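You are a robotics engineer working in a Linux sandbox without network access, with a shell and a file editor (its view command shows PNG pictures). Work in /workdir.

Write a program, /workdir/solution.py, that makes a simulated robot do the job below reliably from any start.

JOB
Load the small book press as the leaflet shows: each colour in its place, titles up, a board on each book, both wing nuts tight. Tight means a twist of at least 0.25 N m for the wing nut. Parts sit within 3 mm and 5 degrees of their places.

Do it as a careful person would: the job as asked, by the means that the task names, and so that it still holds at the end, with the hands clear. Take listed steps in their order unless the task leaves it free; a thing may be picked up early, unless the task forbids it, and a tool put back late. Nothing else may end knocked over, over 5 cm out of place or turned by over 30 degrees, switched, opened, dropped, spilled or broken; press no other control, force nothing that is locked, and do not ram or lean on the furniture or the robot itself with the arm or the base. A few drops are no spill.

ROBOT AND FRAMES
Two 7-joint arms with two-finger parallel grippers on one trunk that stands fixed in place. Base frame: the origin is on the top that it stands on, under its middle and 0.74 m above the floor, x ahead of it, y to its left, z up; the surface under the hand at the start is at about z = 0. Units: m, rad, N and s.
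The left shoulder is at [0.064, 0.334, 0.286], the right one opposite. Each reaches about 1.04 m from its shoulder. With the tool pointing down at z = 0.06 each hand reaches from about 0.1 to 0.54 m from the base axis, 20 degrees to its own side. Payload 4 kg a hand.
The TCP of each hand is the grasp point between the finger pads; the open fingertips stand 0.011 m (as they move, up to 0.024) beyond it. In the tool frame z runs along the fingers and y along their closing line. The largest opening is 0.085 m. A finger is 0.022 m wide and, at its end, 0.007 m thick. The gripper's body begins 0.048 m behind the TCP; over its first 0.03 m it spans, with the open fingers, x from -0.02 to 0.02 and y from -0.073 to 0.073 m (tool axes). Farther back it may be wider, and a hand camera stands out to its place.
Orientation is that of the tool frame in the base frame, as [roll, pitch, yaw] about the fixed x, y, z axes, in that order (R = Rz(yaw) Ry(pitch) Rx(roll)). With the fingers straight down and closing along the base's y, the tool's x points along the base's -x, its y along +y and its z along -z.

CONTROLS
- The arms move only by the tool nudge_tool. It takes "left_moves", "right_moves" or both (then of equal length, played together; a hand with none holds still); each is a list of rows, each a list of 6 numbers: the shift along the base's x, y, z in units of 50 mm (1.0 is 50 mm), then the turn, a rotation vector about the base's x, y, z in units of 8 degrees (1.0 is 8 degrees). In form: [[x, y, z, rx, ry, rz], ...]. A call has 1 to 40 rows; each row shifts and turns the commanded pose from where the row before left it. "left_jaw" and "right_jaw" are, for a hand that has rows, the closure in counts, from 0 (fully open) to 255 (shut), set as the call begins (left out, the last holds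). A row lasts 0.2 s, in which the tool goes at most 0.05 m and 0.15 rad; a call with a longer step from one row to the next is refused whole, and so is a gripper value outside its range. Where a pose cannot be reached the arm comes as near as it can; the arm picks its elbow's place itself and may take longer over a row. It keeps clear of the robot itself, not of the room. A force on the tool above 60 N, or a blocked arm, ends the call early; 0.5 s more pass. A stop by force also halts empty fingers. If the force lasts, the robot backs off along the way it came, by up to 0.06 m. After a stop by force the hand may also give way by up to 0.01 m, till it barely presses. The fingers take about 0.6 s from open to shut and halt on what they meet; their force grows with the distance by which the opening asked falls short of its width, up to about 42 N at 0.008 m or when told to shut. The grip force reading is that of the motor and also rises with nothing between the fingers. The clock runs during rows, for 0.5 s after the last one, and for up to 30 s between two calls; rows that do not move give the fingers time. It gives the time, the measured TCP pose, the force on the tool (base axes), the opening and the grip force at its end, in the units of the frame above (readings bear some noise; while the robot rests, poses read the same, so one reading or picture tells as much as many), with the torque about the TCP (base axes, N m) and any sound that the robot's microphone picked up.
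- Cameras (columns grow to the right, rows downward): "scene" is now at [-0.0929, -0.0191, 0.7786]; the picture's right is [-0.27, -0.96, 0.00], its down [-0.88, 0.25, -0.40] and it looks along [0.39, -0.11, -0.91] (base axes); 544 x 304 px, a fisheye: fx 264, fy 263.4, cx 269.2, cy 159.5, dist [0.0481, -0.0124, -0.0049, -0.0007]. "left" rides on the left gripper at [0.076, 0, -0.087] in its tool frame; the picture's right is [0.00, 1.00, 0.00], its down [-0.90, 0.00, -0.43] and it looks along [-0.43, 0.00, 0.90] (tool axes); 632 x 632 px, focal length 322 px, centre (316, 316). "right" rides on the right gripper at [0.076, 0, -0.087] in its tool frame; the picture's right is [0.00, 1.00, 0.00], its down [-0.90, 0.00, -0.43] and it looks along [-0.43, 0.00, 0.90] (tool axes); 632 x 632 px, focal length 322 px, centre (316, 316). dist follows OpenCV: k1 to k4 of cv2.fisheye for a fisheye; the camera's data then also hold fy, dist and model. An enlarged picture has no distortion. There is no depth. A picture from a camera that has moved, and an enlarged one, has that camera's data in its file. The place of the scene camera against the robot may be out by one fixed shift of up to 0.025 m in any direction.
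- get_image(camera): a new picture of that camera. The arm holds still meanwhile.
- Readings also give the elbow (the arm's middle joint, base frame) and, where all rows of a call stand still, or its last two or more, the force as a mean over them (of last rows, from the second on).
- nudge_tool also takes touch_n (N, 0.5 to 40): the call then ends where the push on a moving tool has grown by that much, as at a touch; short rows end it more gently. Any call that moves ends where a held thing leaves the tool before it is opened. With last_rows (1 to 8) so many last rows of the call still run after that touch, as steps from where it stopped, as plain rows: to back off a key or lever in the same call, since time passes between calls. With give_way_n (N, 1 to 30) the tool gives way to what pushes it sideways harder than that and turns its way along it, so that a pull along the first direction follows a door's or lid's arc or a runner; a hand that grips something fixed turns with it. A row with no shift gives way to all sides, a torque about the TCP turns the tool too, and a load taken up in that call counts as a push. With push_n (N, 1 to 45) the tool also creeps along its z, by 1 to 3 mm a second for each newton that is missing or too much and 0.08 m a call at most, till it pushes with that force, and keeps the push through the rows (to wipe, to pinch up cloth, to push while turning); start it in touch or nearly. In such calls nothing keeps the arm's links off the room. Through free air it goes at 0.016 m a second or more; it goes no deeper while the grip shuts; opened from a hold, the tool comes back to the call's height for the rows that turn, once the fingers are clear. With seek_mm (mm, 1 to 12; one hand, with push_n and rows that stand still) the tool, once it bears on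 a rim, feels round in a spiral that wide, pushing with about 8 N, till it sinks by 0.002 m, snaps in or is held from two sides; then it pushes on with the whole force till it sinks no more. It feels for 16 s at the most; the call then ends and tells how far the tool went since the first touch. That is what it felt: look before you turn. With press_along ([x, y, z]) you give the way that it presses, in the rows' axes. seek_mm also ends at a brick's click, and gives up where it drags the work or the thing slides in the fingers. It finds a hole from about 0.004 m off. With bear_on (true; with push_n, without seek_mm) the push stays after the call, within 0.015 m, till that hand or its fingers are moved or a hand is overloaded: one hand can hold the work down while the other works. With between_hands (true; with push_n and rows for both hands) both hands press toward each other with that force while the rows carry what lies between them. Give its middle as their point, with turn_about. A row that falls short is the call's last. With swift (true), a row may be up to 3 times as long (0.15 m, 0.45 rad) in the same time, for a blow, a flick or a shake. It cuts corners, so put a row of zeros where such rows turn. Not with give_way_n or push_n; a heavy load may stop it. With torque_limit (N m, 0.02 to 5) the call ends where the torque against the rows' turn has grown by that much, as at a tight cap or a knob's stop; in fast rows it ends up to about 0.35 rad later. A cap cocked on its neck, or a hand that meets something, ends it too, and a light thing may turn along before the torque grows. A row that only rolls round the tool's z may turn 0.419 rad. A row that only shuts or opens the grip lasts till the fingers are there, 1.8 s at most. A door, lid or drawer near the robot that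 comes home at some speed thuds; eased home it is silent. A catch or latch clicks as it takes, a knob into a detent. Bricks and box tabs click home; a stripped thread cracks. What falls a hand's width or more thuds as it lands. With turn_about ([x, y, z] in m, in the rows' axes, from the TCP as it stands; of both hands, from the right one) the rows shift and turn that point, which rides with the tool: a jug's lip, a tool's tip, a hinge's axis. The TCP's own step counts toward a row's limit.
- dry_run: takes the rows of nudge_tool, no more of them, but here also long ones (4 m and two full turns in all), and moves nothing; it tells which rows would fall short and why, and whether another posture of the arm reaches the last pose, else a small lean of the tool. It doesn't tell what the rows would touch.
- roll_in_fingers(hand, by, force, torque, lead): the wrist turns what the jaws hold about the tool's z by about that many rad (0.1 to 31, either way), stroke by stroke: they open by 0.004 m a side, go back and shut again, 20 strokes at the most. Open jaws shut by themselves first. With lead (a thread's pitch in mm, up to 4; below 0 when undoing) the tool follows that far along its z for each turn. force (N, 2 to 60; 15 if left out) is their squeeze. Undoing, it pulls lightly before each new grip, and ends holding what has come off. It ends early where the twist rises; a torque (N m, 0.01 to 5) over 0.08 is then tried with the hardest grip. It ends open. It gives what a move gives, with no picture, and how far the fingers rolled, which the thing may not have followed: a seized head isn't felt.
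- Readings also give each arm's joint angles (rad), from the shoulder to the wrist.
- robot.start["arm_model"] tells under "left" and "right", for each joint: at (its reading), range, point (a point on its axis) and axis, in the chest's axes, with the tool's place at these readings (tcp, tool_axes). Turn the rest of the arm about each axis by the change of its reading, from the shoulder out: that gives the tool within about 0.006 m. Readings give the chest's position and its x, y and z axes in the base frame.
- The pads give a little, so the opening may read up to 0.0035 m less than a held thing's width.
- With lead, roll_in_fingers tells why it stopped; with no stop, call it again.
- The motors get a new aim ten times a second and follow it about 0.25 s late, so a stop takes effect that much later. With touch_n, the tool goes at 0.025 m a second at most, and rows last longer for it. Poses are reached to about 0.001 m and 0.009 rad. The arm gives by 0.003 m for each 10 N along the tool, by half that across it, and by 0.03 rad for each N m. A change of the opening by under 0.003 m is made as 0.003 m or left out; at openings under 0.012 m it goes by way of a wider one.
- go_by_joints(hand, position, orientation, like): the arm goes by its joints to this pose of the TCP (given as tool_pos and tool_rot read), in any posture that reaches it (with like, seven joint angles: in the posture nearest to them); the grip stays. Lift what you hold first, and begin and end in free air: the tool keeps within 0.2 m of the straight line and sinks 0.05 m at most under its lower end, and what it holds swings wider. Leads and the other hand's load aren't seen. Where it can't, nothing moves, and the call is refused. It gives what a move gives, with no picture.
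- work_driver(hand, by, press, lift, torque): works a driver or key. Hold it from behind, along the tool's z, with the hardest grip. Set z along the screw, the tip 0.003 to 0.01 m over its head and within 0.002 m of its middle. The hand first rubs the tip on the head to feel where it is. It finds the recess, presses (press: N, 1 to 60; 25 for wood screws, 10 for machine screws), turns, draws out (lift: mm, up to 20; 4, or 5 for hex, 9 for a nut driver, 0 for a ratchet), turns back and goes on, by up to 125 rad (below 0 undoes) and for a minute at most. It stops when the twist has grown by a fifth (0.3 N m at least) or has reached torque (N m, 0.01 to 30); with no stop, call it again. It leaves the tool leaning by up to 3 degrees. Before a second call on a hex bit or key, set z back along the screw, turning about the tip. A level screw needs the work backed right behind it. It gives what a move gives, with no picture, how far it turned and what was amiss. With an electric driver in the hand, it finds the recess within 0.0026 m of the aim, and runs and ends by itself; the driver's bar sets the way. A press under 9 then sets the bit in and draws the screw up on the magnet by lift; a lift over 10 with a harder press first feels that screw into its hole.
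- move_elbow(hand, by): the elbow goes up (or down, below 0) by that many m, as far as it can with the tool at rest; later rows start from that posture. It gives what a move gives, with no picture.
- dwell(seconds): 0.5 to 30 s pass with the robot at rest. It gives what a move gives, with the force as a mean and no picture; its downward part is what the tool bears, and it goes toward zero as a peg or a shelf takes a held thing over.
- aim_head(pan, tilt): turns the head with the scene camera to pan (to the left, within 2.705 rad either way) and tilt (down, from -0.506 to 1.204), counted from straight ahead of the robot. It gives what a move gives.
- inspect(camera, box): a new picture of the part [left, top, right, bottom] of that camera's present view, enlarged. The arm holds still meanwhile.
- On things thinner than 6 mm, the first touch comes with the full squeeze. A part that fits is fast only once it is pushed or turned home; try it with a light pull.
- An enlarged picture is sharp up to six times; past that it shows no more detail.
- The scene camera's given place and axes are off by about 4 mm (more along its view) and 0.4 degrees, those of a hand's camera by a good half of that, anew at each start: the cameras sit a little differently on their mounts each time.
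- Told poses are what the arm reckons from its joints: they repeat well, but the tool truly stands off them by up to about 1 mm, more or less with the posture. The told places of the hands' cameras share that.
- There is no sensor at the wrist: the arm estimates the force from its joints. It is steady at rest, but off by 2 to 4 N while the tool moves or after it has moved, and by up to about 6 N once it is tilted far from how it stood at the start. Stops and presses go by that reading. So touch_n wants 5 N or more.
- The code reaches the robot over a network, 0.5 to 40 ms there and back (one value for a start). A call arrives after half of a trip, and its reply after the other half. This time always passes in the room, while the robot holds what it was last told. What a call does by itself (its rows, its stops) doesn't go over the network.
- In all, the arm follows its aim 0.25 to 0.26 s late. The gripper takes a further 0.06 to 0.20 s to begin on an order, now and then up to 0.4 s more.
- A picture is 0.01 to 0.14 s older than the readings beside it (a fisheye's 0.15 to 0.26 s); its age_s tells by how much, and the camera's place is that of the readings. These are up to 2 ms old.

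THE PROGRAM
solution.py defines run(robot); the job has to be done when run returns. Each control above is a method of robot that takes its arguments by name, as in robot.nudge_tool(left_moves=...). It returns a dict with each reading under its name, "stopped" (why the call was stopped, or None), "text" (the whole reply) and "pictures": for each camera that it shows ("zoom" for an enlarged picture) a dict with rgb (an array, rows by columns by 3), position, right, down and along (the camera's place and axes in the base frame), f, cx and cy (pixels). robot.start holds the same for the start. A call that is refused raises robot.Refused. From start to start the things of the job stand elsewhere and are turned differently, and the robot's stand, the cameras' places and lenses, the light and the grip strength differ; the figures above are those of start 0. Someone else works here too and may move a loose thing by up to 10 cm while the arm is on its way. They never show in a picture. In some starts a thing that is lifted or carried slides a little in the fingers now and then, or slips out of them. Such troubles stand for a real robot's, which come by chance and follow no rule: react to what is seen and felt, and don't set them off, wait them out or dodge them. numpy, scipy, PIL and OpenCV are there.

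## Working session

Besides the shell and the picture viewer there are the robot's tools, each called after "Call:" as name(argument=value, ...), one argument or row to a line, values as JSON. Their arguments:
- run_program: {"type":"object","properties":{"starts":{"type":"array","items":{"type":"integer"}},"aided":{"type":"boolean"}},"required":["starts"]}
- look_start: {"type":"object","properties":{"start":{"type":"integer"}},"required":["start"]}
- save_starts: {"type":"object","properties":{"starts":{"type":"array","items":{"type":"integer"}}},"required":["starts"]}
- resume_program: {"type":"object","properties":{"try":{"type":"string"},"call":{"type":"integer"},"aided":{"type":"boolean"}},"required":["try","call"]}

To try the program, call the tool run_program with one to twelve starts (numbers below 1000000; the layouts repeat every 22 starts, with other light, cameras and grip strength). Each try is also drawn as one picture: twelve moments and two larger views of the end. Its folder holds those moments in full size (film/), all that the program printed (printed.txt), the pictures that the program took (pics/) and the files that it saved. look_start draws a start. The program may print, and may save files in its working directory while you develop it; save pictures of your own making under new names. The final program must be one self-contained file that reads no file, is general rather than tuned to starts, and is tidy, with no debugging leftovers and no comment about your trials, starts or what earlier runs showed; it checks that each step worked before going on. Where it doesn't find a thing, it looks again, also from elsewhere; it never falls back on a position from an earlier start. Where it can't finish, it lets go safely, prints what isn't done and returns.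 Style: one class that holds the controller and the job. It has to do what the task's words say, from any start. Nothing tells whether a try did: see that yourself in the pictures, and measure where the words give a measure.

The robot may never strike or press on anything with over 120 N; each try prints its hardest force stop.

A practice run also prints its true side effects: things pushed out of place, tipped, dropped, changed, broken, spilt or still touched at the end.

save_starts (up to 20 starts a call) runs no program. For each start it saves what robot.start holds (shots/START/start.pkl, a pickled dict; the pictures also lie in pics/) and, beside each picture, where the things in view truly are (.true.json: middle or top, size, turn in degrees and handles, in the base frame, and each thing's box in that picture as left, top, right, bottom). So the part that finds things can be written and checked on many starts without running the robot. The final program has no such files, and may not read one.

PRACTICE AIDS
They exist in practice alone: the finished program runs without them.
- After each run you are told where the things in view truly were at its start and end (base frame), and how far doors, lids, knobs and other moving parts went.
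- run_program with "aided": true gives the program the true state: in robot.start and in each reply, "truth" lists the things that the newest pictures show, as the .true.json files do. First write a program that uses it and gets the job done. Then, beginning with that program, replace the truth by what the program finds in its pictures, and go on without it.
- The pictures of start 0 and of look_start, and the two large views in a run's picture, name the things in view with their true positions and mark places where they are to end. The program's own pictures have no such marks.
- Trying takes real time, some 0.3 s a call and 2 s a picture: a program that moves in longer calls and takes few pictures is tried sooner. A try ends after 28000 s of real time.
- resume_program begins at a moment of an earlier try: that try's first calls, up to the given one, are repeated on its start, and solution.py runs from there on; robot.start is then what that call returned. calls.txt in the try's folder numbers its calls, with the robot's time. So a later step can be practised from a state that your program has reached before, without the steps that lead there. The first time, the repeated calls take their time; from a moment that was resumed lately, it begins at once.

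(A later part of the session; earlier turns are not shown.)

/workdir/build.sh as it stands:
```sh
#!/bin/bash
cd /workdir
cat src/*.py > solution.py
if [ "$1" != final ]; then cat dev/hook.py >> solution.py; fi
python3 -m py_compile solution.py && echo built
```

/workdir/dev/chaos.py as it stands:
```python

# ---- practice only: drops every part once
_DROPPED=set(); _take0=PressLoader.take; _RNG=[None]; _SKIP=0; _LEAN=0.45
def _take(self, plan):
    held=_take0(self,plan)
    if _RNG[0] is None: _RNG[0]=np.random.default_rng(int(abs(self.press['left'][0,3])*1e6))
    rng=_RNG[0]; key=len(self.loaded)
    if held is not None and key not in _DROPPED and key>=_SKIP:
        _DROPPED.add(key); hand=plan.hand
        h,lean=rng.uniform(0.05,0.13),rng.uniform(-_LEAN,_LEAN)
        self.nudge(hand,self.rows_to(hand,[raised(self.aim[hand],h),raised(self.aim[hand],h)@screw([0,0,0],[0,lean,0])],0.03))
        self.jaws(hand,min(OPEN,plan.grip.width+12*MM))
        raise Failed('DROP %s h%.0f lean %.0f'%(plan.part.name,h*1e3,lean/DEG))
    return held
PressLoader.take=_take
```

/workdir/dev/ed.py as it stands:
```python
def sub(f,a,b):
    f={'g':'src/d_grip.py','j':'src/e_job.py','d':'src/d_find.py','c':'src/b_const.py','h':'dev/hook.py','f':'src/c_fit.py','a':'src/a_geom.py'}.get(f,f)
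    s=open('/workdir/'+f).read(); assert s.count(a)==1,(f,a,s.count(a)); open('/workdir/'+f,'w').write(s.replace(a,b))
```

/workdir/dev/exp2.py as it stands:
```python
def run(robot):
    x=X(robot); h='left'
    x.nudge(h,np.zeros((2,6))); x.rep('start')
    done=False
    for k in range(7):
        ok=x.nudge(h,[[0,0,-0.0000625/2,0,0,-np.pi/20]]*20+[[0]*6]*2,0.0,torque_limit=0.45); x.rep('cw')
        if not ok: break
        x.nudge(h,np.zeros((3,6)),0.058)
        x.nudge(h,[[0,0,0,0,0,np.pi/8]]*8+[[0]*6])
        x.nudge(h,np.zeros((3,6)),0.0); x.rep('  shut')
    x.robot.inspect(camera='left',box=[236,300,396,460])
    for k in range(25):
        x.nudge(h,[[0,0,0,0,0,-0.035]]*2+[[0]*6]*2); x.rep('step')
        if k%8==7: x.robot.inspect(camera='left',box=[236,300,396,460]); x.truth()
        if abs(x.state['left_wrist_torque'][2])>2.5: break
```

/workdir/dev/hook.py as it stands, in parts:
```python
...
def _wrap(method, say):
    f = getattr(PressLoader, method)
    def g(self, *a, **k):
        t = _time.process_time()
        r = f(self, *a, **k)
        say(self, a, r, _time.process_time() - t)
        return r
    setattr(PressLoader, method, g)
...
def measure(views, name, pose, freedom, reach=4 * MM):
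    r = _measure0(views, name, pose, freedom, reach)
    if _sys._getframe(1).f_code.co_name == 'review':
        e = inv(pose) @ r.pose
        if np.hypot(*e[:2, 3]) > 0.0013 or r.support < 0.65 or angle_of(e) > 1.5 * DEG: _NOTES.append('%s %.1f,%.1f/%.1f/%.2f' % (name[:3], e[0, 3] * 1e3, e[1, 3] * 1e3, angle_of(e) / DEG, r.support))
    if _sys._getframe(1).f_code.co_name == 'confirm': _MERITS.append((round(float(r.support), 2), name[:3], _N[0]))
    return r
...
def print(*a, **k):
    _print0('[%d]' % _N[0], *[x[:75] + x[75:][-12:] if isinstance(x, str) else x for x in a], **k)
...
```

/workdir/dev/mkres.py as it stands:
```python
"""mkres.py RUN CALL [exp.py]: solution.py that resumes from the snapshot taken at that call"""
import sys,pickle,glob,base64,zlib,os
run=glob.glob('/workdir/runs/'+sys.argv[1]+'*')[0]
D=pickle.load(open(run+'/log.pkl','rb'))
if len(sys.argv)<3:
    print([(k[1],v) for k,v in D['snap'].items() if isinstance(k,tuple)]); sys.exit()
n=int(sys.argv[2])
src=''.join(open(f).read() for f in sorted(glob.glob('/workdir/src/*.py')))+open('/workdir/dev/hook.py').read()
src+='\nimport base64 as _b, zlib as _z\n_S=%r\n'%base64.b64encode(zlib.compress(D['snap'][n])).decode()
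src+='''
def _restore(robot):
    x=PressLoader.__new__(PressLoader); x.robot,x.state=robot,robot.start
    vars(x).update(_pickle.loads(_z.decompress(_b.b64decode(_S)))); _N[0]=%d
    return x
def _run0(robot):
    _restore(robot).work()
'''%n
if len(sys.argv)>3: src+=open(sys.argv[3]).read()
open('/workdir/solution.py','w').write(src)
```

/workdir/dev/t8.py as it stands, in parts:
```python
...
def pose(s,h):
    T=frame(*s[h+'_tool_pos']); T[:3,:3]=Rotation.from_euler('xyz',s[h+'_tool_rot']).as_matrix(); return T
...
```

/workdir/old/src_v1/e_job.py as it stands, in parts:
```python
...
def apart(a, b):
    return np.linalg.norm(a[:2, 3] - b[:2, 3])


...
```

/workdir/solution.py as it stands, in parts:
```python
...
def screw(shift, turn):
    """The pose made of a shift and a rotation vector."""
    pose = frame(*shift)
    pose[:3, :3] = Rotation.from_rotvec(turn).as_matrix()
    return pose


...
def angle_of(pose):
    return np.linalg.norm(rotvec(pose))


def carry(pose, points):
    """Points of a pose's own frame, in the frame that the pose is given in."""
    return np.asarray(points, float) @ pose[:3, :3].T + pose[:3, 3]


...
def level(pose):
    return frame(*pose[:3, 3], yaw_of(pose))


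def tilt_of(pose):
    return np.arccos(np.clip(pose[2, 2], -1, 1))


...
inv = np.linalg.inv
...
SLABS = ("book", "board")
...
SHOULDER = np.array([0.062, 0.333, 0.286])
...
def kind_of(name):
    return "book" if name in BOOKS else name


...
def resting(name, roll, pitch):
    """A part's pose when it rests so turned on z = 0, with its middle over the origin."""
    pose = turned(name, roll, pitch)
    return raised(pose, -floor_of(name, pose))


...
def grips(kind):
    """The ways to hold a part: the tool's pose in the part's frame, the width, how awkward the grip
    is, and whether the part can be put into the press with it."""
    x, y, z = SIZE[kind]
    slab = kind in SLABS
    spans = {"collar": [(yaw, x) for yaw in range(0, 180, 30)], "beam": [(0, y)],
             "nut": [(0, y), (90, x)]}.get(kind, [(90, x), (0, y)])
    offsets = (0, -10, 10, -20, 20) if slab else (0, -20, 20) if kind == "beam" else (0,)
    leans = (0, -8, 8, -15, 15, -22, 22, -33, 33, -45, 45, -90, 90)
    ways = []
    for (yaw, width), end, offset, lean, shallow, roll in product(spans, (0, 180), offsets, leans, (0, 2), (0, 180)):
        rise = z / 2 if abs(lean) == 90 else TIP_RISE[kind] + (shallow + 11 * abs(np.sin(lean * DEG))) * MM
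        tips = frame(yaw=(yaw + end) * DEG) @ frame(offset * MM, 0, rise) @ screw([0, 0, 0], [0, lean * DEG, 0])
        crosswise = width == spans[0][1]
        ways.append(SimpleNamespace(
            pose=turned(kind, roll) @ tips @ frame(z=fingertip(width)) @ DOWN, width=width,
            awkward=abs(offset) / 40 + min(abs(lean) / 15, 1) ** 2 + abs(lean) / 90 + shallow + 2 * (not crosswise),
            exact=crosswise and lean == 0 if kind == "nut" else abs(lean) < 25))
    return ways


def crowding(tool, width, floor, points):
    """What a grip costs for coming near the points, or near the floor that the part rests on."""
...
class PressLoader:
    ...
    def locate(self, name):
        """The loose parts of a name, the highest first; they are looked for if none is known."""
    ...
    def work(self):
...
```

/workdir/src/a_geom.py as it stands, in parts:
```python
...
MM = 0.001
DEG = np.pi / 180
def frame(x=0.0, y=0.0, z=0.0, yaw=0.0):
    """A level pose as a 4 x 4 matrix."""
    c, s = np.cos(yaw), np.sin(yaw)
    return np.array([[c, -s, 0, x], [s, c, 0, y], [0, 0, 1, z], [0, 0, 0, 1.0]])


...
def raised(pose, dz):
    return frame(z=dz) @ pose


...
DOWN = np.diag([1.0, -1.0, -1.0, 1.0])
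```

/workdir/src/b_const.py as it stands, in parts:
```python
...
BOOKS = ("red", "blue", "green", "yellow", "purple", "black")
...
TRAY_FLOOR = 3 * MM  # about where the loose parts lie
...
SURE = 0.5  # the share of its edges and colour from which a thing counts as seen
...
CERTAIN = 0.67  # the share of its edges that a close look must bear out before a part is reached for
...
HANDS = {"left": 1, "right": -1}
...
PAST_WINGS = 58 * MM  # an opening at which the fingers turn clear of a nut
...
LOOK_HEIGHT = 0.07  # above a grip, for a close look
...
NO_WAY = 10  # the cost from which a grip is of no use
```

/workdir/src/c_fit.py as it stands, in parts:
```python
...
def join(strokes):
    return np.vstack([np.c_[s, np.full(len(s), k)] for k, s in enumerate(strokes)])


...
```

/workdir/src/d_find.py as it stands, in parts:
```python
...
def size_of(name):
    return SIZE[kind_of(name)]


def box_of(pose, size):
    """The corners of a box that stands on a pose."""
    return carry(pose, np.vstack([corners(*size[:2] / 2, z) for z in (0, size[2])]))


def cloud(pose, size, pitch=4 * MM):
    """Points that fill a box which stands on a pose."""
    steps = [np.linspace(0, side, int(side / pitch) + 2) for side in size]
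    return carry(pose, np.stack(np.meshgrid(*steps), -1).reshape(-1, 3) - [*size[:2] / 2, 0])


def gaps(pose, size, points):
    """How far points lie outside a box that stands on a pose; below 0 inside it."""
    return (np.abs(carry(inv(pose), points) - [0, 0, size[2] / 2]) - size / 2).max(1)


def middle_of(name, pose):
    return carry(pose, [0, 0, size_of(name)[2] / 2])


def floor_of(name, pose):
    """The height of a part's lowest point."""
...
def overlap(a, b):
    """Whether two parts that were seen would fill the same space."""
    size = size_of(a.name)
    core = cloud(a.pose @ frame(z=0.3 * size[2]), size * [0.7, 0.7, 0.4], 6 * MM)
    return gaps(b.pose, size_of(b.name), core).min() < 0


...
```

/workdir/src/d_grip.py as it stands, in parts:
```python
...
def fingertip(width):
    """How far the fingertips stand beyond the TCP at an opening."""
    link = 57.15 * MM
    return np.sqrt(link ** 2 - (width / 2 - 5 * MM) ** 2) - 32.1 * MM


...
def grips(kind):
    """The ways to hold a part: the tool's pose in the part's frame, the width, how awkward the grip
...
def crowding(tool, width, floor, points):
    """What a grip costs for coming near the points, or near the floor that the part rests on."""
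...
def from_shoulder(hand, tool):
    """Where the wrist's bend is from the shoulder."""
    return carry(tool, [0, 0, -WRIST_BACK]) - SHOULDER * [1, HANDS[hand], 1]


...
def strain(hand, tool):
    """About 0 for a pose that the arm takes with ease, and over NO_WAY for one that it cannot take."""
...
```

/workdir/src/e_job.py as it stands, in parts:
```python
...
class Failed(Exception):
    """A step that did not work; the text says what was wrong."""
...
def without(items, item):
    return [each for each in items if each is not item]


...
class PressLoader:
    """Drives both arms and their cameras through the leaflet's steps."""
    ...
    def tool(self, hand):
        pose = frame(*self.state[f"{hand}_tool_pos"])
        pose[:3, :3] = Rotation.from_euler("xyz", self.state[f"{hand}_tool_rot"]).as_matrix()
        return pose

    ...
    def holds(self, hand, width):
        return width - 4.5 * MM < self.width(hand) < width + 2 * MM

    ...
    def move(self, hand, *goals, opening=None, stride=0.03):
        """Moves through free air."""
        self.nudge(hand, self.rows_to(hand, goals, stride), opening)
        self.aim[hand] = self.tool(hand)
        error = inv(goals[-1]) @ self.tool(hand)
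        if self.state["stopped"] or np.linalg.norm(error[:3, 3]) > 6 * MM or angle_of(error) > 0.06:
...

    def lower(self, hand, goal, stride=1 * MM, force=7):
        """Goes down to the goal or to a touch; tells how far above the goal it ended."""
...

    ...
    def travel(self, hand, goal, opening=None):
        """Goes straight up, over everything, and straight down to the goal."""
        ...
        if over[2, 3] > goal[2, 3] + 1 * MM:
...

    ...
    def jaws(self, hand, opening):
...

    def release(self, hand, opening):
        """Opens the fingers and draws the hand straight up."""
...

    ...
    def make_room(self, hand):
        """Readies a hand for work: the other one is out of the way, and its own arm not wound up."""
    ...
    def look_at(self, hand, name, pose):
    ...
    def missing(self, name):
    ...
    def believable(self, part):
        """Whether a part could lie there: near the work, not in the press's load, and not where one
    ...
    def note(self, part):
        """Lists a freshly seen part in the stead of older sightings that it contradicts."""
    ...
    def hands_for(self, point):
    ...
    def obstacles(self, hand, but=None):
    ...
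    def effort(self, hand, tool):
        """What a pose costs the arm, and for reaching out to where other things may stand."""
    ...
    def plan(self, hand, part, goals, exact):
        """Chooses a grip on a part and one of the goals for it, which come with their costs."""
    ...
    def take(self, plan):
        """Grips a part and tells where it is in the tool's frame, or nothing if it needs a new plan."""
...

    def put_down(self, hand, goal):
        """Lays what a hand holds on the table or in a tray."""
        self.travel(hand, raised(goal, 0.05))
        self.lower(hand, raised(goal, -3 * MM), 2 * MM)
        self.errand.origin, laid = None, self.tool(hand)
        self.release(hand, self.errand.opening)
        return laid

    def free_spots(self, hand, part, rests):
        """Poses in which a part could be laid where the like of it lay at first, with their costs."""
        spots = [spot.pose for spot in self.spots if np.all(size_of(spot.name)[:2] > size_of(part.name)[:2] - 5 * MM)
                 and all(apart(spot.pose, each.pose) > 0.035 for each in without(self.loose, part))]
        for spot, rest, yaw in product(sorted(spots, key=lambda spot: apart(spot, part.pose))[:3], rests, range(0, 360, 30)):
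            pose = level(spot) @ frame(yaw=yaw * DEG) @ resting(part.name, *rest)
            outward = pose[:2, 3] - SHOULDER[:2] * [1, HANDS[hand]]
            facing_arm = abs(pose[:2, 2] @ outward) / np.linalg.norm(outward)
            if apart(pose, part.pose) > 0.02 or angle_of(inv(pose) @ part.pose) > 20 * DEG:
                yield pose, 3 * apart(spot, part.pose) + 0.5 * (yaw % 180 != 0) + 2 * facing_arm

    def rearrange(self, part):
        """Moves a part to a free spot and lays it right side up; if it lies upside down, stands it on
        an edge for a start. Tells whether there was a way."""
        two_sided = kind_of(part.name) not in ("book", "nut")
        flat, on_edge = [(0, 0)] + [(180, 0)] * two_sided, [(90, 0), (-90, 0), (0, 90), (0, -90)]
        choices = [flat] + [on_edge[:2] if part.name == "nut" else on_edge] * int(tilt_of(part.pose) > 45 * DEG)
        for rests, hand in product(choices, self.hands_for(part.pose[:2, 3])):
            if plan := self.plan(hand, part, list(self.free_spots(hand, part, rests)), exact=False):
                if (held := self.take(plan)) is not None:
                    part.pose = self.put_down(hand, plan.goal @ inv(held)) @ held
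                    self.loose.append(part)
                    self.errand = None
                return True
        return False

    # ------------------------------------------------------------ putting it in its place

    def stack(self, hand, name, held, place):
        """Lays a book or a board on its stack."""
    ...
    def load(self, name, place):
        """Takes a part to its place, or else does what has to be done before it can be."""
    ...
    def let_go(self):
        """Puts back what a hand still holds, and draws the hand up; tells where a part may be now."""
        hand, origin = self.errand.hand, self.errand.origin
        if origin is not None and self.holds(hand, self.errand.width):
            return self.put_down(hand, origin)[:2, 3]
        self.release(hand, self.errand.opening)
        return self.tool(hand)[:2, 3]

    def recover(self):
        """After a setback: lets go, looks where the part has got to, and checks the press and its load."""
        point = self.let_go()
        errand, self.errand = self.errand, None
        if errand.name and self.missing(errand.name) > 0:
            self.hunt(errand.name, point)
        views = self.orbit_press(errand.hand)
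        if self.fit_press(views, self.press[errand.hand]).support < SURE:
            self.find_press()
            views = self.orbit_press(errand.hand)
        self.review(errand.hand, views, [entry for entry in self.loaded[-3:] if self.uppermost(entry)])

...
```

View /workdir/dev/m.png

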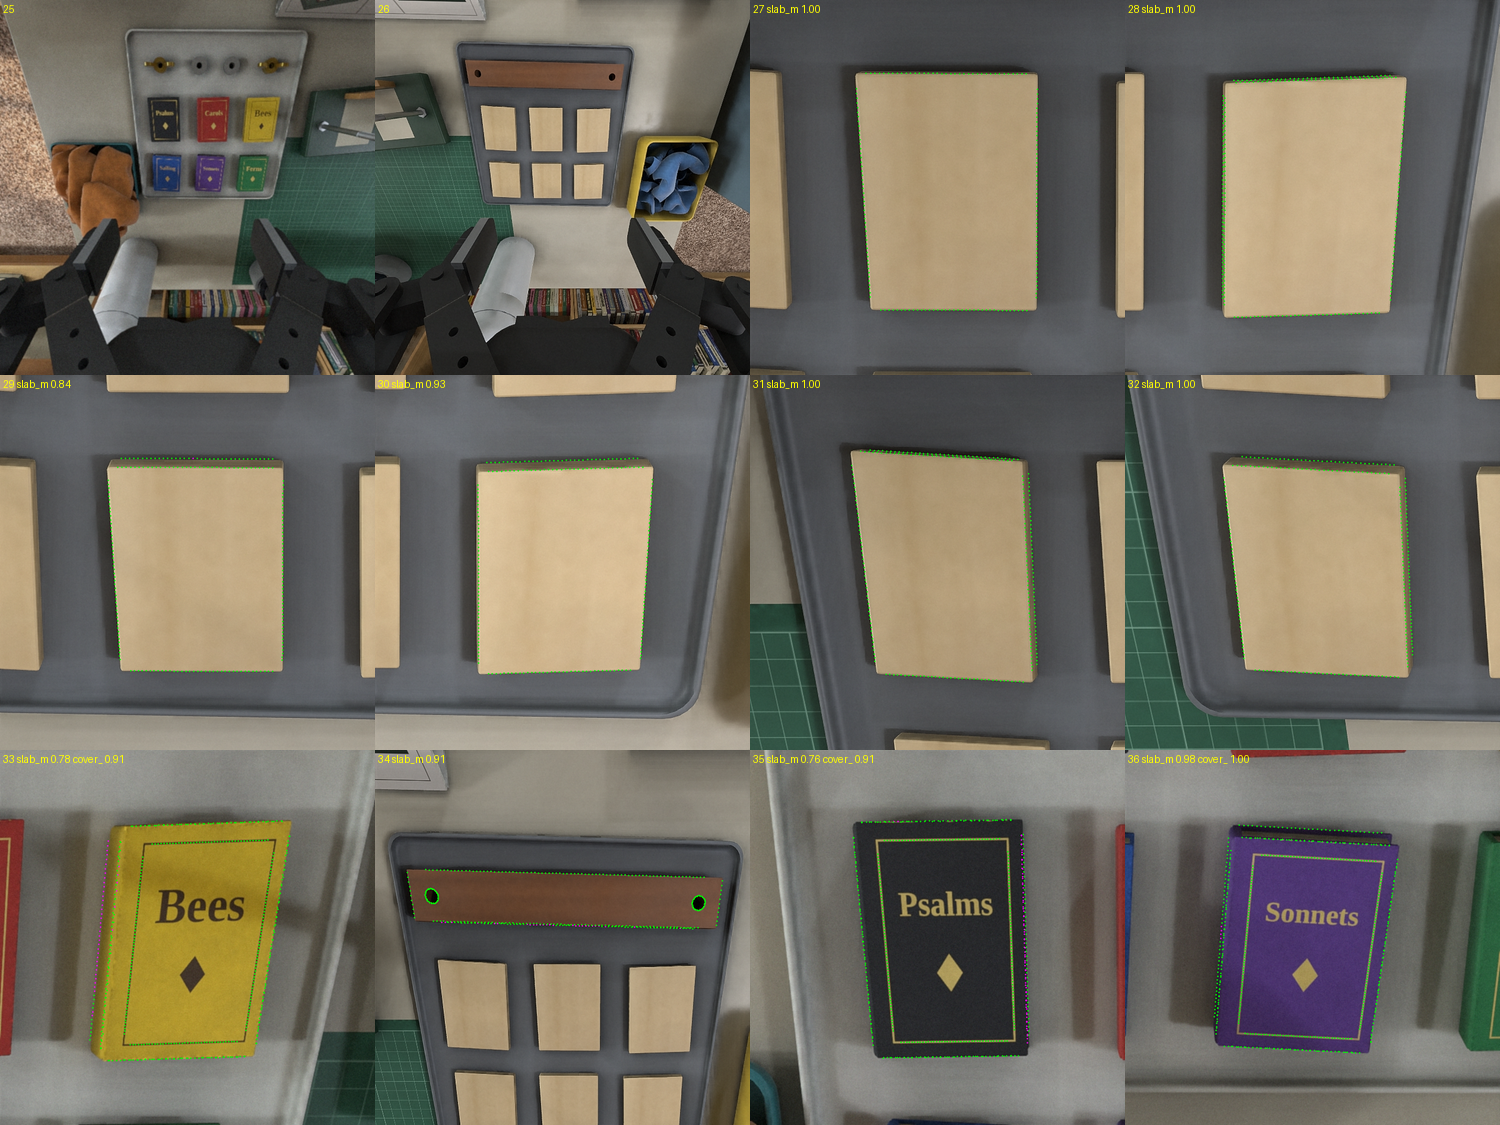

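```bash
cd /workdir && python3 - <<'E'
import sys; sys.path.insert(0,'dev')
from ed import sub
sub('j','''        for guess in sorted(guesses, key=lambda guess: -guess.score):
            if self.missing(guess.name) > 0 and self.believable(guess) and not any(overlap(guess, each) for each in self.loose):
                view = self.look_at(guess.hand, guess.name, guess.pose)
                self.note(measure([view], guess.name, guess.pose, [0.005, 0.005, 0.002, 0.01, 0.01, 0.15], 3 * MM))
''','''        parts = []
        for guess in sorted(guesses, key=lambda guess: -guess.score):
            if self.wanted(guess, [part for part in parts if part.merit > CERTAIN]):
                view = self.look_at(guess.hand, guess.name, guess.pose)
                parts.append(measure([view], guess.name, guess.pose, [0.005, 0.005, 0.002, 0.01, 0.01, 0.15], 3 * MM))
        for part in sorted(parts, key=lambda part: -part.merit):
            if part.merit > SURE and part.support > 0.6 and self.wanted(part):
                self.loose.append(part)
''')
sub('j','''    def note(self, part):
        """Lists a freshly seen part in the stead of older sightings that it contradicts."""
        if part.merit > SURE and self.believable(part):
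            self.loose = [each for each in self.loose if not overlap(part, each)] + [part]
''','''    def wanted(self, part, besides=()):
        """Whether a sighting could be one of the parts that are still unaccounted for."""
        return (self.missing(part.name) > sum(each.name == part.name for each in besides) and self.believable(part)
                and not any(overlap(part, each) for each in [*self.loose, *besides]))
''')
sub('j','''                if part.support > CERTAIN:
                    self.note(part)
''','''                if part.support > CERTAIN and part.merit > SURE:  # it outranks older sightings in its place
                    self.loose = [each for each in self.loose if not overlap(part, each)] + [part]
''')
sub('j','''        points = np.array([part.pose[:2, 3] for part in self.loose] + [self.press["left"][:2, 3]])
        self.area = points.min(0), points.max(0)
''','''        grouped = [part.pose for part in self.loose if sum(apart(part.pose, each.pose) < 0.13 for each in self.loose) > 1]
        points = np.array(grouped + [self.berth(hand) for hand in HANDS])[:, :2, 3]
        self.area = points.min(0), points.max(0)
        self.loose = list(filter(self.believable, self.loose))
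''')
sub('j','''    def park(self, hand):
        """Takes a hand to its own side, from where it sees its tray, and unwinds the arm there."""
        goal = frame(0.33, self.press[hand][1, 3] + 0.33 * HANDS[hand], 0.27) @ DOWN
''','''    def berth(self, hand):
        """Where a hand waits: on its own side of the press, over its tray."""
        return frame(0.33, self.press[hand][1, 3] + 0.33 * HANDS[hand], 0.27) @ DOWN

    def park(self, hand):
        """Takes a hand to its berth and unwinds the arm there."""
        goal = self.berth(hand)
''')
sub('j','''        self.travel(hand, raised(part.pose @ grip.pose, LOOK_HEIGHT), opening)
        if angle_of''','''        self.blocked.append(part.pose @ grip.pose)  # unless the hand gets there
        self.travel(hand, raised(self.blocked[-1], LOOK_HEIGHT), opening)
        self.blocked.pop()
        if angle_of''')
sub('j','''    # ------------------------------------------------------------ putting it in its place
''','''    def topple(self, part):
        """Pushes over a part that stands on an edge, a book onto its back. Tells whether there was a way."""
        size, middle = size_of(part.name), middle_of(part.name, part.pose)
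        hand, way = self.hands_for(middle)[0], part.pose[:3, 2] * [-1, -1, 0]
        if part.name not in BOOKS and way @ (self.berth(hand)[:3, 3] - middle) < 0:
            way = -way
        x, y, _ = middle - way * (size[2] / 2 + 0.027)
        z = box_of(part.pose, size)[:, 2].max() - 6 * MM + fingertip(0)
        starts = [frame(x, y, z, yaw * DEG) @ DOWN for yaw in range(0, 360, 30)]
        points = self.obstacles(hand)
        costs = [self.effort(hand, start) + crowding(start, 0, TRAY_FLOOR, points) for start in starts]
        if np.linalg.norm(way) < 0.8 or min(costs) >= NO_WAY:
            return False
        self.make_room(hand)
        self.errand, self.loose = Errand(hand, part.name), without(self.loose, part)
        self.travel(hand, starts[np.argmin(costs)], 0)
        self.lower(hand, frame(*way * 0.042) @ self.aim[hand], 4 * MM, 10)
        return True

    def make_way(self, part):
        """Does something about a part that cannot be loaded as it lies, or about what is in its way."""
        size = size_of(part.name)
        near = [each for each in without(self.loose, part)
                if gaps(part.pose, size, cloud(each.pose, size_of(each.name))).min() < 0.04]
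        near.sort(key=lambda each: apart(each.pose, part.pose))
        if not any(self.rearrange(each) or self.topple(each) for each in [part] + near):
            self.blocked = []
            raise Failed(f"there is no way to grip the {part.name}")

    # ------------------------------------------------------------ putting it in its place
''')
sub('j','''            nearest = sorted(without(self.loose, parts[0]), key=lambda part: apart(part.pose, parts[0].pose))
            if not any(self.rearrange(part) for part in parts[:1] + nearest[:3]):
                self.blocked = []
                raise Failed(f"there is no way to grip the {name}")
            return
''','''            self.make_way(parts[0])
            return
''')
sub('j','''def camera_of(picture):''','''def Errand(hand, name, opening=0.0, width=0.0):
    """What a hand is in the middle of; origin is where it took the part that it holds."""
    return SimpleNamespace(hand=hand, name=name, opening=opening, width=width, origin=None)


def camera_of(picture):''')
sub('j','''SimpleNamespace(hand=hand, name=part.name, width=grip.width, opening=opening, origin=None)''','''Errand(hand, part.name, opening, grip.width)''')
sub('j','''SimpleNamespace(hand=hand, name=None, opening=PAST_WINGS, origin=None)''','''Errand(hand, None, PAST_WINGS)''')
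sub('d','''    for x, y in ((0, 0), (4.5, 0), (-4.5, 0), (0, 5), (0, -5)):''','''    for x, y in product((0, 4.5, -4.5), (0, 5, -5)):''')
sub('h','''_wrap('rearrange',''','''_wrap('topple', lambda s, a, r, t: print('topple', a[0].name, r))
_wrap('rearrange',''')
E
sed -i 's/Errand(/errand_of(/g' src/e_job.py; grep -n "errand_of" src/e_job.py; python3 dev/mkres.py 026_start17 | tr ')' '\n' | tail -32 | tr '\n' ' '
```

```text
9:def errand_of(hand, name, opening=0.0, width=0.0):
425:        self.errand = errand_of(hand, part.name, opening, grip.width)
516:        self.errand, self.loose = errand_of(hand, part.name), without(self.loose, part)
678:        self.errand = errand_of(hand, None, PAST_WINGS)
, (474, 'load' , (487, 'recover' , (505, 'load' , (513, 'recover' , (531, 'load' , (550, 'load' , (561, 'recover' , (581, 'load' , (602, 'load' , (614, 'recover' , (632, 'load' , (653, 'load' , (664, 'recover' , (682, 'load' , (701, 'load' , (712, 'recover' , (730, 'load' , (742, 'recover' , (760, 'load' , (775, 'load' , (790, 'load' , (805, 'load' , (820, 'load' , (835, 'load' , (850, 'load' , (865, 'load' , (880, 'load' , (895, 'load' , (910, 'load' , (925, 'load' , (940, 'load' ] 
```

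```bash
cd /workdir && python3 dev/mkres.py 026_start17 730 dev/chaos.py && python3 -m py_compile solution.py && echo ok
```

```text
ok
```

Call:
resume_program(
  try="026_start17",
  call=730,
  aided=true,
)

```text
start 17: the program ran to its end; ended at 1843 s after 154 calls; force stops 0; side effects: none; picture: runs/027_start17/film.png
truly, at the start (base frame, m): small book press middle [0.353, -0.144, 0.066], turned -173.0 degrees; miniature book middle [0.35, 0.163, 0.011], turned -87.0 degrees; pressing board middle [0.258, -0.328, 0.009], turned -92.0 degrees; miniature book middle [0.251, 0.243, 0.011], turned -92.0 degrees; pressing board middle [0.259, -0.41, 0.009], turned -89.0 degrees; miniature book middle [0.253, 0.079, 0.011], turned -88.0 degrees; pressing board middle [0.259, -0.492, 0.009], turned -87.0 degrees; miniature book middle [0.351, 0.081, 0.011], turned -87.0 degrees; pressing board middle [0.356, -0.328, 0.009], turned -92.0 degrees; miniature book middle [0.252, 0.161, 0.011], turned -92.0 degrees; pressing board middle [0.357, -0.41, 0.009], turned -89.0 degrees; miniature book middle [0.349, 0.245, 0.011], turned -88.0 degrees; pressing board middle [0.357, -0.492, 0.009], turned -87.0 degrees; press beam middle [0.44, -0.41, 0.013], turned -90.0 degrees; steel collar middle [0.43, 0.189, 0.009], turned -89.0 degrees; steel collar middle [0.43, 0.139, 0.009], turned -89.0 degrees
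truly, at the end (base frame, m): small book press middle [0.353, -0.144, 0.066], turned -173.0 degrees; miniature book middle [0.394, -0.139, 0.029], turned -173.0 degrees; pressing board middle [0.311, -0.15, 0.063], turned 7.0 degrees; pressing board middle [0.395, -0.139, 0.086], turned 8.0 degrees; miniature book middle [0.394, -0.14, 0.052], turned -173.0 degrees; pressing board middle [0.31, -0.15, 0.086], turned 7.0 degrees; miniature book middle [0.312, -0.15, 0.052], turned -173.0 degrees; pressing board middle [0.394, -0.138, 0.04], turned 7.0 degrees; miniature book middle [0.395, -0.139, 0.075], turned -173.0 degrees; pressing board middle [0.394, -0.139, 0.063], turned 7.0 degrees; miniature book middle [0.312, -0.15, 0.075], turned -173.0 degrees; pressing board middle [0.312, -0.15, 0.04], turned 8.0 degrees; press beam middle [0.334, -0.503, 0.021], turned -15.0 degrees; steel collar middle [0.43, 0.189, 0.009], turned -89.0 degrees; steel collar middle [0.431, 0.139, 0.009], turned -89.0 degrees; wing nut middle [0.429, 0.249, 0.016], turned -89.0 degrees
[730] rearrange beam False
[734] topple beam True
[746] hunt beam [ 0.42  -0.426] 2s [([0.389, -0.431, 0.021], 90, 0.72)]
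[752] rearrange beam False
[756] topple beam True
[768] hunt beam [ 0.392 -0.429] 2s [([0.37, -0.451, 0.022], 90, 0.88)]
[774] rearrange beam False
[778] topple beam True
[790] hunt beam [ 0.373 -0.448] 2s [([0.366, -0.457, 0.021], 90, 0.76)]
[796] rearrange beam False
[800] topple beam True
[812] hunt beam [ 0.357 -0.468] 2s [([0.35, -0.472, 0.021], 90, 0.85)]
[818] rearrange beam False
[822] topple beam True
[834] hunt beam [ 0.344 -0.485] 2s [([0.34, -0.492, 0.021], 90, 0.81)]
[840] rearrange beam False
[844] topple beam True
[856] hunt beam [ 0.339 -0.494] 2s [([0.367, -0.478, 0.021], 90, 0.71)]
[862] rearrange beam False
[866] topple beam True
[878] hunt beam [ 0.36  -0.492] 2s [([0.336, -0.494, 0.021], 90, 0.84)]
boa 1.5,0.5/0.2/0.88 | boa 1.7,0.5/0.2/0.91 | boa 1.5,0.6/0.2/0.91 | boa 1.5,0.5/0.2/0.87 | boa 1.4,0.5/0.3/0.87 | boa 1.6,0.5/0.2/0.89 | boa 1.6,0.6/0.3/0.87 least confirms []
calls 884 cpu 18
```

```bash
cd /workdir && python3 - <<'E'
import sys,re; sys.path.insert(0,'dev')
from ed import sub
s=open('src/e_job.py').read()
a=s.index('    def topple(self, part):'); b=s.index('    def make_way(self, part):')
s=s[:a]+s[b:]
a=s.index('    def put_down(self, hand, goal):'); b=s.index('    def make_way(self, part):')
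s=s[:a]+'''    def put_down(self, hand, goal):
        """Lays what a hand holds on the table or in a tray, and draws the fingers out along their length."""
        self.travel(hand, raised(goal, 0.05))
        self.lower(hand, raised(goal, -3 * MM), 2 * MM)
        self.errand.origin = None
        self.jaws(hand, self.errand.opening)
        self.move(hand, self.aim[hand] @ frame(z=-0.025), stride=5 * MM)

    def free_spots(self, hand, part, rests):
        """Poses in which a part could be laid where the like of it lay at first, with their costs."""
        spots = [spot.pose for spot in self.spots if np.all(size_of(spot.name)[:2] > size_of(part.name)[:2] - 5 * MM)
                 and all(apart(spot.pose, each.pose) > 0.035 for each in without(self.loose, part))]
        spots.sort(key=lambda spot: apart(spot, part.pose))
        for spot, rest, yaw in product(spots[:3], rests, range(0, 360, 180 if part.name == "beam" else 30)):
            pose = level(spot) @ frame(yaw=yaw * DEG) @ resting(part.name, *rest)
            outward = pose[:2, 3] - SHOULDER[:2] * [1, HANDS[hand]]
            facing_arm = abs(pose[:2, 2] @ outward) / np.linalg.norm(outward)
            if apart(pose, part.pose) > 0.02 or angle_of(inv(pose) @ part.pose) > 20 * DEG:
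                yield pose, 3 * apart(spot, part.pose) + 0.5 * (yaw % 180 != 0) + 2 * facing_arm

    def rearrange(self, part):
        """Moves a part to a free spot and lays it right side up, or as near to that as the wrist can
        turn it in one go. Tells whether there was a way."""
        flat = [(0, 0)] + [(180, 0)] * (kind_of(part.name) not in ("book", "nut"))
        choices = [flat]
        for lean in (45, 90):
            turns = [(lean, 0), (-lean, 0)] + [(0, lean), (0, -lean)] * (kind_of(part.name) in SLABS)
            if tilt_of(part.pose) > (lean + 15) * DEG:
                choices.append([(roll + over, pitch) for roll, pitch in turns for over, _ in flat])
        for rests, hand in product(choices, self.hands_for(part.pose[:2, 3])):
            if plan := self.plan(hand, part, list(self.free_spots(hand, part, rests)), exact=False):
                if (held := self.take(plan)) is not None:
                    self.put_down(hand, plan.goal @ inv(held))
                return True
        return False

'''+s[b:]
open('src/e_job.py','w').write(s)
sub('j','self.rearrange(each) or self.topple(each) for each','self.rearrange(each) for each')
sub('j','''        if origin is not None and self.holds(hand, self.errand.width):
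            return self.put_down(hand, origin)[:2, 3]
        self.release(hand, self.errand.opening)
        return self.tool(hand)[:2, 3]''','''        if origin is not None and self.holds(hand, self.errand.width):
            self.put_down(hand, origin)
        self.release(hand, self.errand.opening)
        return carry(self.tool(hand), [0, 0, 0.03])''')
sub('j','''        """After a setback: lets go,''','''        """After a setback or a rearranging: lets go,''')
sub('g','''            exact=crosswise and lean == 0 if kind == "nut" else abs(lean) < 25))
''','''            exact=crosswise and lean == 0 if kind == "nut" else abs(lean) < 25))
    for (yaw, width), end, roll in product(spans * (kind != "nut"), (0, 180), (90, -90)):  # by its faces
        tips = frame(0, 0, z / 2, (yaw + end) * DEG) @ screw([0, 0, 0], [roll * DEG, 0, 0]) @ frame(z=width / 2 - 11 * MM)
        ways.append(SimpleNamespace(pose=tips @ frame(z=fingertip(z)) @ DOWN, width=z, awkward=2, exact=False))
''')
sub('h','''_wrap('topple', lambda s, a, r, t: print('topple', a[0].name, r))
''','')
E
python3 dev/mkres.py 026_start17 730 dev/chaos.py && python3 -m py_compile solution.py && echo ok
```

```text
ok
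```

Call:
resume_program(
  try="026_start17",
  call=730,
  aided=true,
)

```text
start 17: the program ran to its end; ended at 1462 s after 0 calls; force stops 0; side effects: none; picture: runs/028_start17/film.png
truly, at the start (base frame, m): small book press middle [0.353, -0.144, 0.066], turned -173.0 degrees; miniature book middle [0.35, 0.163, 0.011], turned -87.0 degrees; pressing board middle [0.258, -0.328, 0.009], turned -92.0 degrees; miniature book middle [0.251, 0.243, 0.011], turned -92.0 degrees; pressing board middle [0.259, -0.41, 0.009], turned -89.0 degrees; miniature book middle [0.253, 0.079, 0.011], turned -88.0 degrees; pressing board middle [0.259, -0.492, 0.009], turned -87.0 degrees; miniature book middle [0.351, 0.081, 0.011], turned -87.0 degrees; pressing board middle [0.356, -0.328, 0.009], turned -92.0 degrees; miniature book middle [0.252, 0.161, 0.011], turned -92.0 degrees; pressing board middle [0.357, -0.41, 0.009], turned -89.0 degrees; miniature book middle [0.349, 0.245, 0.011], turned -88.0 degrees; pressing board middle [0.357, -0.492, 0.009], turned -87.0 degrees; press beam middle [0.44, -0.41, 0.013], turned -90.0 degrees; steel collar middle [0.43, 0.189, 0.009], turned -89.0 degrees; steel collar middle [0.43, 0.139, 0.009], turned -89.0 degrees
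truly, at the end (base frame, m): small book press middle [0.353, -0.144, 0.066], turned -173.0 degrees; miniature book middle [0.394, -0.139, 0.029], turned -173.0 degrees; pressing board middle [0.311, -0.15, 0.063], turned 7.0 degrees; miniature book middle [0.312, -0.15, 0.029], turned -173.0 degrees; pressing board middle [0.395, -0.139, 0.086], turned 8.0 degrees; miniature book middle [0.394, -0.14, 0.052], turned -173.0 degrees; pressing board middle [0.31, -0.15, 0.086], turned 7.0 degrees; miniature book middle [0.312, -0.15, 0.052], turned -173.0 degrees; pressing board middle [0.394, -0.138, 0.04], turned 7.0 degrees; miniature book middle [0.395, -0.139, 0.075], turned -173.0 degrees; pressing board middle [0.394, -0.139, 0.063], turned 7.0 degrees; miniature book middle [0.312, -0.15, 0.075], turned -173.0 degrees; pressing board middle [0.312, -0.15, 0.04], turned 8.0 degrees; press beam middle [0.427, -0.424, 0.021], turned -74.0 degrees; steel collar middle [0.43, 0.189, 0.009], turned -89.0 degrees; steel collar middle [0.431, 0.139, 0.009], turned -89.0 degrees
[730] rearrange beam False
[730] Setback: there is no way to grip the beam.
[730] rearrange beam False
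[730] Setback: there is no way to grip the beam.
[730] rearrange beam False
[730] Setback: there is no way to grip the beam.
 least confirms []
calls 730 cpu 0
```

```bash
cd /workdir && cat > dev/t21.py <<'E'
import sys,pickle,glob,numpy as np,cv2
exec(''.join(open(f).read() for f in sorted(glob.glob('/workdir/src/*.py'))))
np.set_printoptions(suppress=True,precision=3,linewidth=200)
def restore(run,n):
    D=pickle.load(open(glob.glob('runs/'+run+'*')[0]+'/log.pkl','rb'))
    x=PressLoader.__new__(PressLoader); vars(x).update(pickle.loads(D['snap'][n])); return x
if __name__=='__main__':
    x=restore('026_start17',730); hand='right'
    part=[p for p in x.loose if p.name=='beam'][0]; pts=x.obstacles(hand,part)
    print(x.area)
    for g in grips('beam'):
        if g.width<0.02:
            t=part.pose@g.pose
            if t[2,2]<-0.5:
                print('grip',t[:3,3],x.effort(hand,t),crowding(t,g.width,floor_of('beam',part.pose),pts))
                for goal,c in x.free_spots(hand,part,[(45,0),(-45,0),(225,0),(135,0)]):
                    T=goal@g.pose
                    print('   ',T[:3,3],T[:3,2],'%.2f'%c,'%.2f'%x.effort(hand,T),strain(hand,T),crowding(T,g.width,floor_of('beam',goal),pts),np.linalg.norm(from_shoulder(hand,T)),gaps(goal,size_of('beam'),pts).min())
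E
python3 dev/t21.py
```

```text
(array([ 0.25 , -0.492]), array([0.438, 0.249]))
grip [ 0.427 -0.424  0.052] 0.5601282478325613 0
    [ 0.416 -0.409  0.044] [ 0.707  0.005 -0.707] 1.46 20.00 20 0 0.15806422981966817 0.08606895916038539
    [ 0.46  -0.409  0.044] [-0.707 -0.005 -0.707] 1.46 9.66 0.6854330665443008 0 0.6219440740280445 0.08558945881140072
    [ 0.416 -0.409  0.   ] [0.707 0.005 0.707] 1.46 20.00 20 10 0.5284267048230114 0.08558945881140072
    [ 0.46  -0.409  0.   ] [-0.707 -0.005  0.707] 1.46 20.00 20 10 0.8006652938901642 0.08606895916038536
    [ 0.46  -0.409  0.   ] [-0.707 -0.005  0.707] 1.46 20.00 20 10 0.8006652938901643 0.08606895916038544
    [ 0.416 -0.409  0.   ] [0.707 0.005 0.707] 1.46 20.00 20 10 0.5284267048230115 0.08558945881140066
    [ 0.46  -0.409  0.044] [-0.707 -0.005 -0.707] 1.46 9.76 0.7336060693161022 0 0.6219440740280447 0.08558945881140066
    [ 0.416 -0.409  0.044] [ 0.707  0.005 -0.707] 1.46 20.00 20 0 0.15806422981966806 0.08606895916038541
grip [ 0.427 -0.424  0.052] 0.008123366291153986 0
    [ 0.416 -0.409  0.044] [ 0.707  0.005 -0.707] 1.46 20.00 20 0 0.15806422981966814 0.08606895916038539
    [ 0.46  -0.409  0.044] [-0.707 -0.005 -0.707] 1.46 9.76 0.7336060693161015 0 0.6219440740280445 0.08558945881140072
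    [ 0.416 -0.409  0.   ] [0.707 0.005 0.707] 1.46 20.00 20 10 0.5284267048230114 0.08558945881140072
    [ 0.46  -0.409  0.   ] [-0.707 -0.005  0.707] 1.46 20.00 20 10 0.8006652938901642 0.08606895916038536
    [ 0.46  -0.409  0.   ] [-0.707 -0.005  0.707] 1.46 20.00 20 10 0.8006652938901643 0.08606895916038544
    [ 0.416 -0.409  0.   ] [0.707 0.005 0.707] 1.46 20.00 20 10 0.5284267048230115 0.08558945881140066
    [ 0.46  -0.409  0.044] [-0.707 -0.005 -0.707] 1.46 9.66 0.6854330665443017 0 0.6219440740280447 0.08558945881140066
    [ 0.416 -0.409  0.044] [ 0.707  0.005 -0.707] 1.46 20.00 20 0 0.1580642298196681 0.08606895916038541
```

```bash
cd /workdir && python3 - <<'E'
import sys,re; sys.path.insert(0,'dev')
from ed import sub
sub('j','''range(0, 360, 180 if part.name == "beam" else 30)):''','''range(0, 360, 30)):''')
sub('j','''            if apart(pose, part.pose) > 0.02 or angle_of(inv(pose) @ part.pose) > 20 * DEG:
''','''            changed = apart(pose, part.pose) > 0.02 or angle_of(inv(pose) @ part.pose) > 20 * DEG
            if changed and self.beyond(box_of(pose, size_of(part.name))).max() < 0.042:
''')
sub('j','''    def believable(self, part):''','''    def beyond(self, points):
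        """How far points lie outside the area of the work."""
        return np.abs(np.clip(points[..., :2], *self.area) - points[..., :2]).max(-1)

    def believable(self, part):''')
sub('j','''(self.area is None or np.all(np.abs(np.clip(middle[:2], *self.area) - middle[:2]) < 0.12))''','''(self.area is None or self.beyond(middle) < 0.12)''')
sub('j','''        beyond = np.abs(np.clip(points[:, :2], *self.area) - points[:, :2]).max(1)
        excess = (beyond - np.minimum''','''        excess = (self.beyond(points) - np.minimum''')
sub('j','''        self.spots = [SimpleNamespace(name=part.name, pose=part.pose) for part in self.loose]
''','''        self.spots = [(part.pose, size_of(part.name)) for part in self.loose]
        for hand in HANDS:
            if tray := [box_of(*spot) for spot in self.spots if self.hands_for(spot[0][:2, 3])[0] == hand]:
                low, high = np.min(tray, (0, 1)), np.max(tray, (0, 1))
                self.spots.append((frame(*(low + high)[:2] / 2, TRAY_FLOOR), high - low + 0.03))
''')
sub('j','''        """Poses in which a part could be laid where the like of it lay at first, with their costs."""
        spots = [spot.pose for spot in self.spots if np.all(size_of(spot.name)[:2] > size_of(part.name)[:2] - 5 * MM)
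                 and all(apart(spot.pose, each.pose) > 0.035 for each in without(self.loose, part))]
''','''        """Poses in which a part could be laid down, with their costs."""
        spots = [spot for spot, room in self.spots if np.all(room[:2] > size_of(part.name)[:2] - 5 * MM)
                 and all(apart(spot, each.pose) > 0.035 for each in without(self.loose, part))]
''')
sub('j','''        self.spots = []  # the parts as they lay at first: there one may be put down''','''        self.spots = []  # where a part may be put down, and the room there: the first places and the trays' middles''')
E
cat > dev/conv.py <<'E'

_restore1=_restore
def _restore(robot):
    x=_restore1(robot)
    if not isinstance(x.spots[0],tuple):
        x.spots=[(s.pose,size_of(s.name)) for s in x.spots]
        for hand in HANDS:
            if tray := [box_of(*spot) for spot in x.spots if x.hands_for(spot[0][:2, 3])[0] == hand]:
                low, high = np.min(tray, (0, 1)), np.max(tray, (0, 1))
                x.spots.append((frame(*(low + high)[:2] / 2, TRAY_FLOOR), high - low + 0.03))
    return x
E
cat dev/conv.py dev/chaos.py > dev/exp2.py; python3 dev/mkres.py 026_start17 730 dev/exp2.py && python3 -m py_compile solution.py && echo ok
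```

```text
ok
```

Call:
resume_program(
  try="026_start17",
  call=730,
  aided=true,
)

```text
start 17: the program ran to its end; ended at 2610 s after 694 calls; force stops 0; side effects: none; picture: runs/029_start17/film.png
truly, at the start (base frame, m): small book press middle [0.353, -0.144, 0.066], turned -173.0 degrees; miniature book middle [0.35, 0.163, 0.011], turned -87.0 degrees; pressing board middle [0.258, -0.328, 0.009], turned -92.0 degrees; miniature book middle [0.251, 0.243, 0.011], turned -92.0 degrees; pressing board middle [0.259, -0.41, 0.009], turned -89.0 degrees; miniature book middle [0.253, 0.079, 0.011], turned -88.0 degrees; pressing board middle [0.259, -0.492, 0.009], turned -87.0 degrees; miniature book middle [0.351, 0.081, 0.011], turned -87.0 degrees; pressing board middle [0.356, -0.328, 0.009], turned -92.0 degrees; miniature book middle [0.252, 0.161, 0.011], turned -92.0 degrees; pressing board middle [0.357, -0.41, 0.009], turned -89.0 degrees; miniature book middle [0.349, 0.245, 0.011], turned -88.0 degrees; pressing board middle [0.357, -0.492, 0.009], turned -87.0 degrees; press beam middle [0.44, -0.41, 0.013], turned -90.0 degrees; steel collar middle [0.43, 0.189, 0.009], turned -89.0 degrees; steel collar middle [0.43, 0.139, 0.009], turned -89.0 degrees
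truly, at the end (base frame, m): small book press middle [0.353, -0.144, 0.066], turned -173.0 degrees; miniature book middle [0.394, -0.138, 0.029], turned -173.0 degrees; pressing board middle [0.311, -0.15, 0.063], turned 7.0 degrees; miniature book middle [0.312, -0.15, 0.029], turned -173.0 degrees; pressing board middle [0.395, -0.138, 0.086], turned 8.0 degrees; miniature book middle [0.394, -0.139, 0.052], turned -173.0 degrees; pressing board middle [0.31, -0.149, 0.086], turned 7.0 degrees; miniature book middle [0.312, -0.149, 0.052], turned -173.0 degrees; pressing board middle [0.394, -0.137, 0.04], turned 7.0 degrees; miniature book middle [0.395, -0.138, 0.075], turned -173.0 degrees; pressing board middle [0.395, -0.138, 0.063], turned 7.0 degrees; miniature book middle [0.312, -0.149, 0.075], turned -173.0 degrees; pressing board middle [0.312, -0.149, 0.04], turned 8.0 degrees; press beam middle [0.354, -0.143, 0.1], turned 7.0 degrees; steel collar middle [0.455, -0.131, 0.113], turned -112.0 degrees; wing nut middle [0.252, -0.156, 0.129], turned 41.0 degrees
[741] Setback: DROP beam h81 lean 2.
[753] hunt beam [ 0.427 -0.424] 2s [([0.403, -0.429, 0.006], 1, 0.93)]
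[805] Setback: DROP collar h76 lean 3.
[817] hunt collar [0.43  0.188] 3s [([0.43, 0.187, 0.003], 0, 0.91)]
[854] Setback: DROP collar h81 lean 10.
[866] hunt collar [0.434 0.185] 2s [([0.434, 0.184, 0.003], 1, 0.92)]
[905] Setback: DROP nut h90 lean -17.
[917] hunt nut [0.428 0.256] 7s [([0.427, 0.259, 0.003], 1, 0.9)]
[996] Setback: DROP nut h117 lean 15.
[1004] hunt nut [0.427 0.251] 7s []
[1015] survey 1s 1 least merit 0.90
boa 1.6,0.6/0.3/0.90 | Jr794 | Jl1012 | Jl1077 | g3.3@112 | g2.8@111 | Jr1150 | g-0.1@57 | T0.15 | g0.2@27 | T0.18 | g-0.3@169 | T0.69 | g-0.5@139 | T0.40 | g0.0@157 | T0.83 | g-0.4@73 | T0.73 | g0.0@157 | T0.85 least confirms [(0.64, 'bea', 738), (0.73, 'bea', 735), (0.83, 'nut', 902), (0.84, 'nut', 899)]
calls 1424 cpu 33
```

```bash
cd /workdir && python3 dev/rep.py 029_start17 l 1012 1022 | cut -c1-150; cat > dev/stage.py <<'E'

# ---- practice only: stages odd poses before a part is loaded
_DONE=set(); _load0=PressLoader.load; _STAGE={}
def _load(self,name,place):
    key=len(self.loaded); steps=_STAGE.get(key)
    if steps:
        step=steps.pop(0); part=self.locate(name)[0]
        for hand in self.hands_for(part.pose[:2,3]):
            if step=='on':   # half on the nearest other part
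                other=min((p for p in self.loose if p is not part and kind_of(p.name) in SLABS),key=lambda p:apart(p.pose,part.pose))
                goals=[(level(other.pose)@frame(0.012,0.008,size_of(other.name)[2]+1*MM,yaw=0.5+k*np.pi),0) for k in (0,1)]; exact=True
            elif step=='lean':  # one side on the nearest other part
                other=min((p for p in self.loose if p is not part and kind_of(p.name) in SLABS),key=lambda p:apart(p.pose,part.pose))
                d=(part.pose-other.pose)[:3,3]; d/=np.linalg.norm(d)
                goals=[(frame(*d*0.04)@level(other.pose)@frame(0,0,size_of(other.name)[2]+1*MM,yaw=0.2+k*np.pi),0) for k in (0,1)]; exact=True
            elif step[0]=='shift':
                goals=[(frame(*step[1:])@part.pose,0)]; exact=True
            else:
                goals=list(self.free_spots(hand,part,step)); exact=False
            if plan:=self.plan(hand,part,goals,exact):
                if (held:=self.take(plan)) is not None:
                    self.put_down(hand,plan.goal@inv(held)); print('STAGED',name,step,np.round(plan.goal[:3,3],3))
                return
        print('CANNOT STAGE',name,step)
    _load0(self,name,place)
PressLoader.load=_load
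E
./build.sh; cat dev/stage.py >> solution.py; cat >> solution.py <<'E'
_STAGE.update({0:['on'],1:['lean'],2:['on'],3:['lean'],4:[[(90,0),(-90,0)]],5:[[(0,90),(0,-90)]],6:[[(90,0),(-90,0)]],7:[[(0,90),(0,-90)]],
  8:[[(90,0),(-90,0),(0,90),(0,-90)],[(180,0)]],9:[('shift',-0.03,0,0.012)],10:[('shift',0,-0.03,0.012)],
  13:[[(90,0),(-90,0)]],15:[[(90,0),(-90,0)]],16:[[(90,0),(-90,0)],[(180,0)]]})
E
```

```text
1012 go_by_joints  
1013 get_image {'camera': 'left'} 
1014 get_image {'camera': 'right'} 
1015 inspect {'camera': 'left', 'box': [358, 58, 482, 182]} 
1016 dry_run  
1017 l 9 d [111.7 -92.4 -80.1] [ -0.1  -0.1 -28.4] {'left_jaw': 163} -> [441.7  93.  189.3] [179.8   0.1 -28.5] w30.4 F [-0.5, 1.1, 1.2] T [-0.18, -0.
1018 l 2 d [0.1 0.4 0. ] [ 0.1 -0.2 -0.1] {} -> [441.4  93.  189.3] [-179.9   -0.4  -28.5] w30.4 F [-0.1, 1.4, 0.8] T [-0.18, -0.07, 0.09] 
1019 l 19 d [  0.4   0.4 -88.5] [ 0.1  0.4 -0.2] {'touch_n': 10} -> [441.2  93.9 101. ] [-179.8    0.3  -28.5] w30.4 F [0.2, -0.2, 1.7] T [0.0, 0.01, 
1020 inspect {'camera': 'left', 'box': [247, 237, 389, 379]} 
1021 l 2 d [ 0.1 -0.3  0.3] [-0. -0. -0.] {} -> [441.4  93.8 101.4] [-179.8    0.3  -28.5] w30.4 F [0.1, -0.2, 1.6] T [-0.02, 0.01, 0.22] 
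1022 l 19 d [  0.5  -0.7 -70.3] [-0.3 -0.2 -0.2] {'touch_n': 7} -> [442.1  93.4  31.5] [179.8   0.  -29. ] w30.4 F [0.6, 0.0, 2.0] T [-0.05, 0.06, 0.1
built
```

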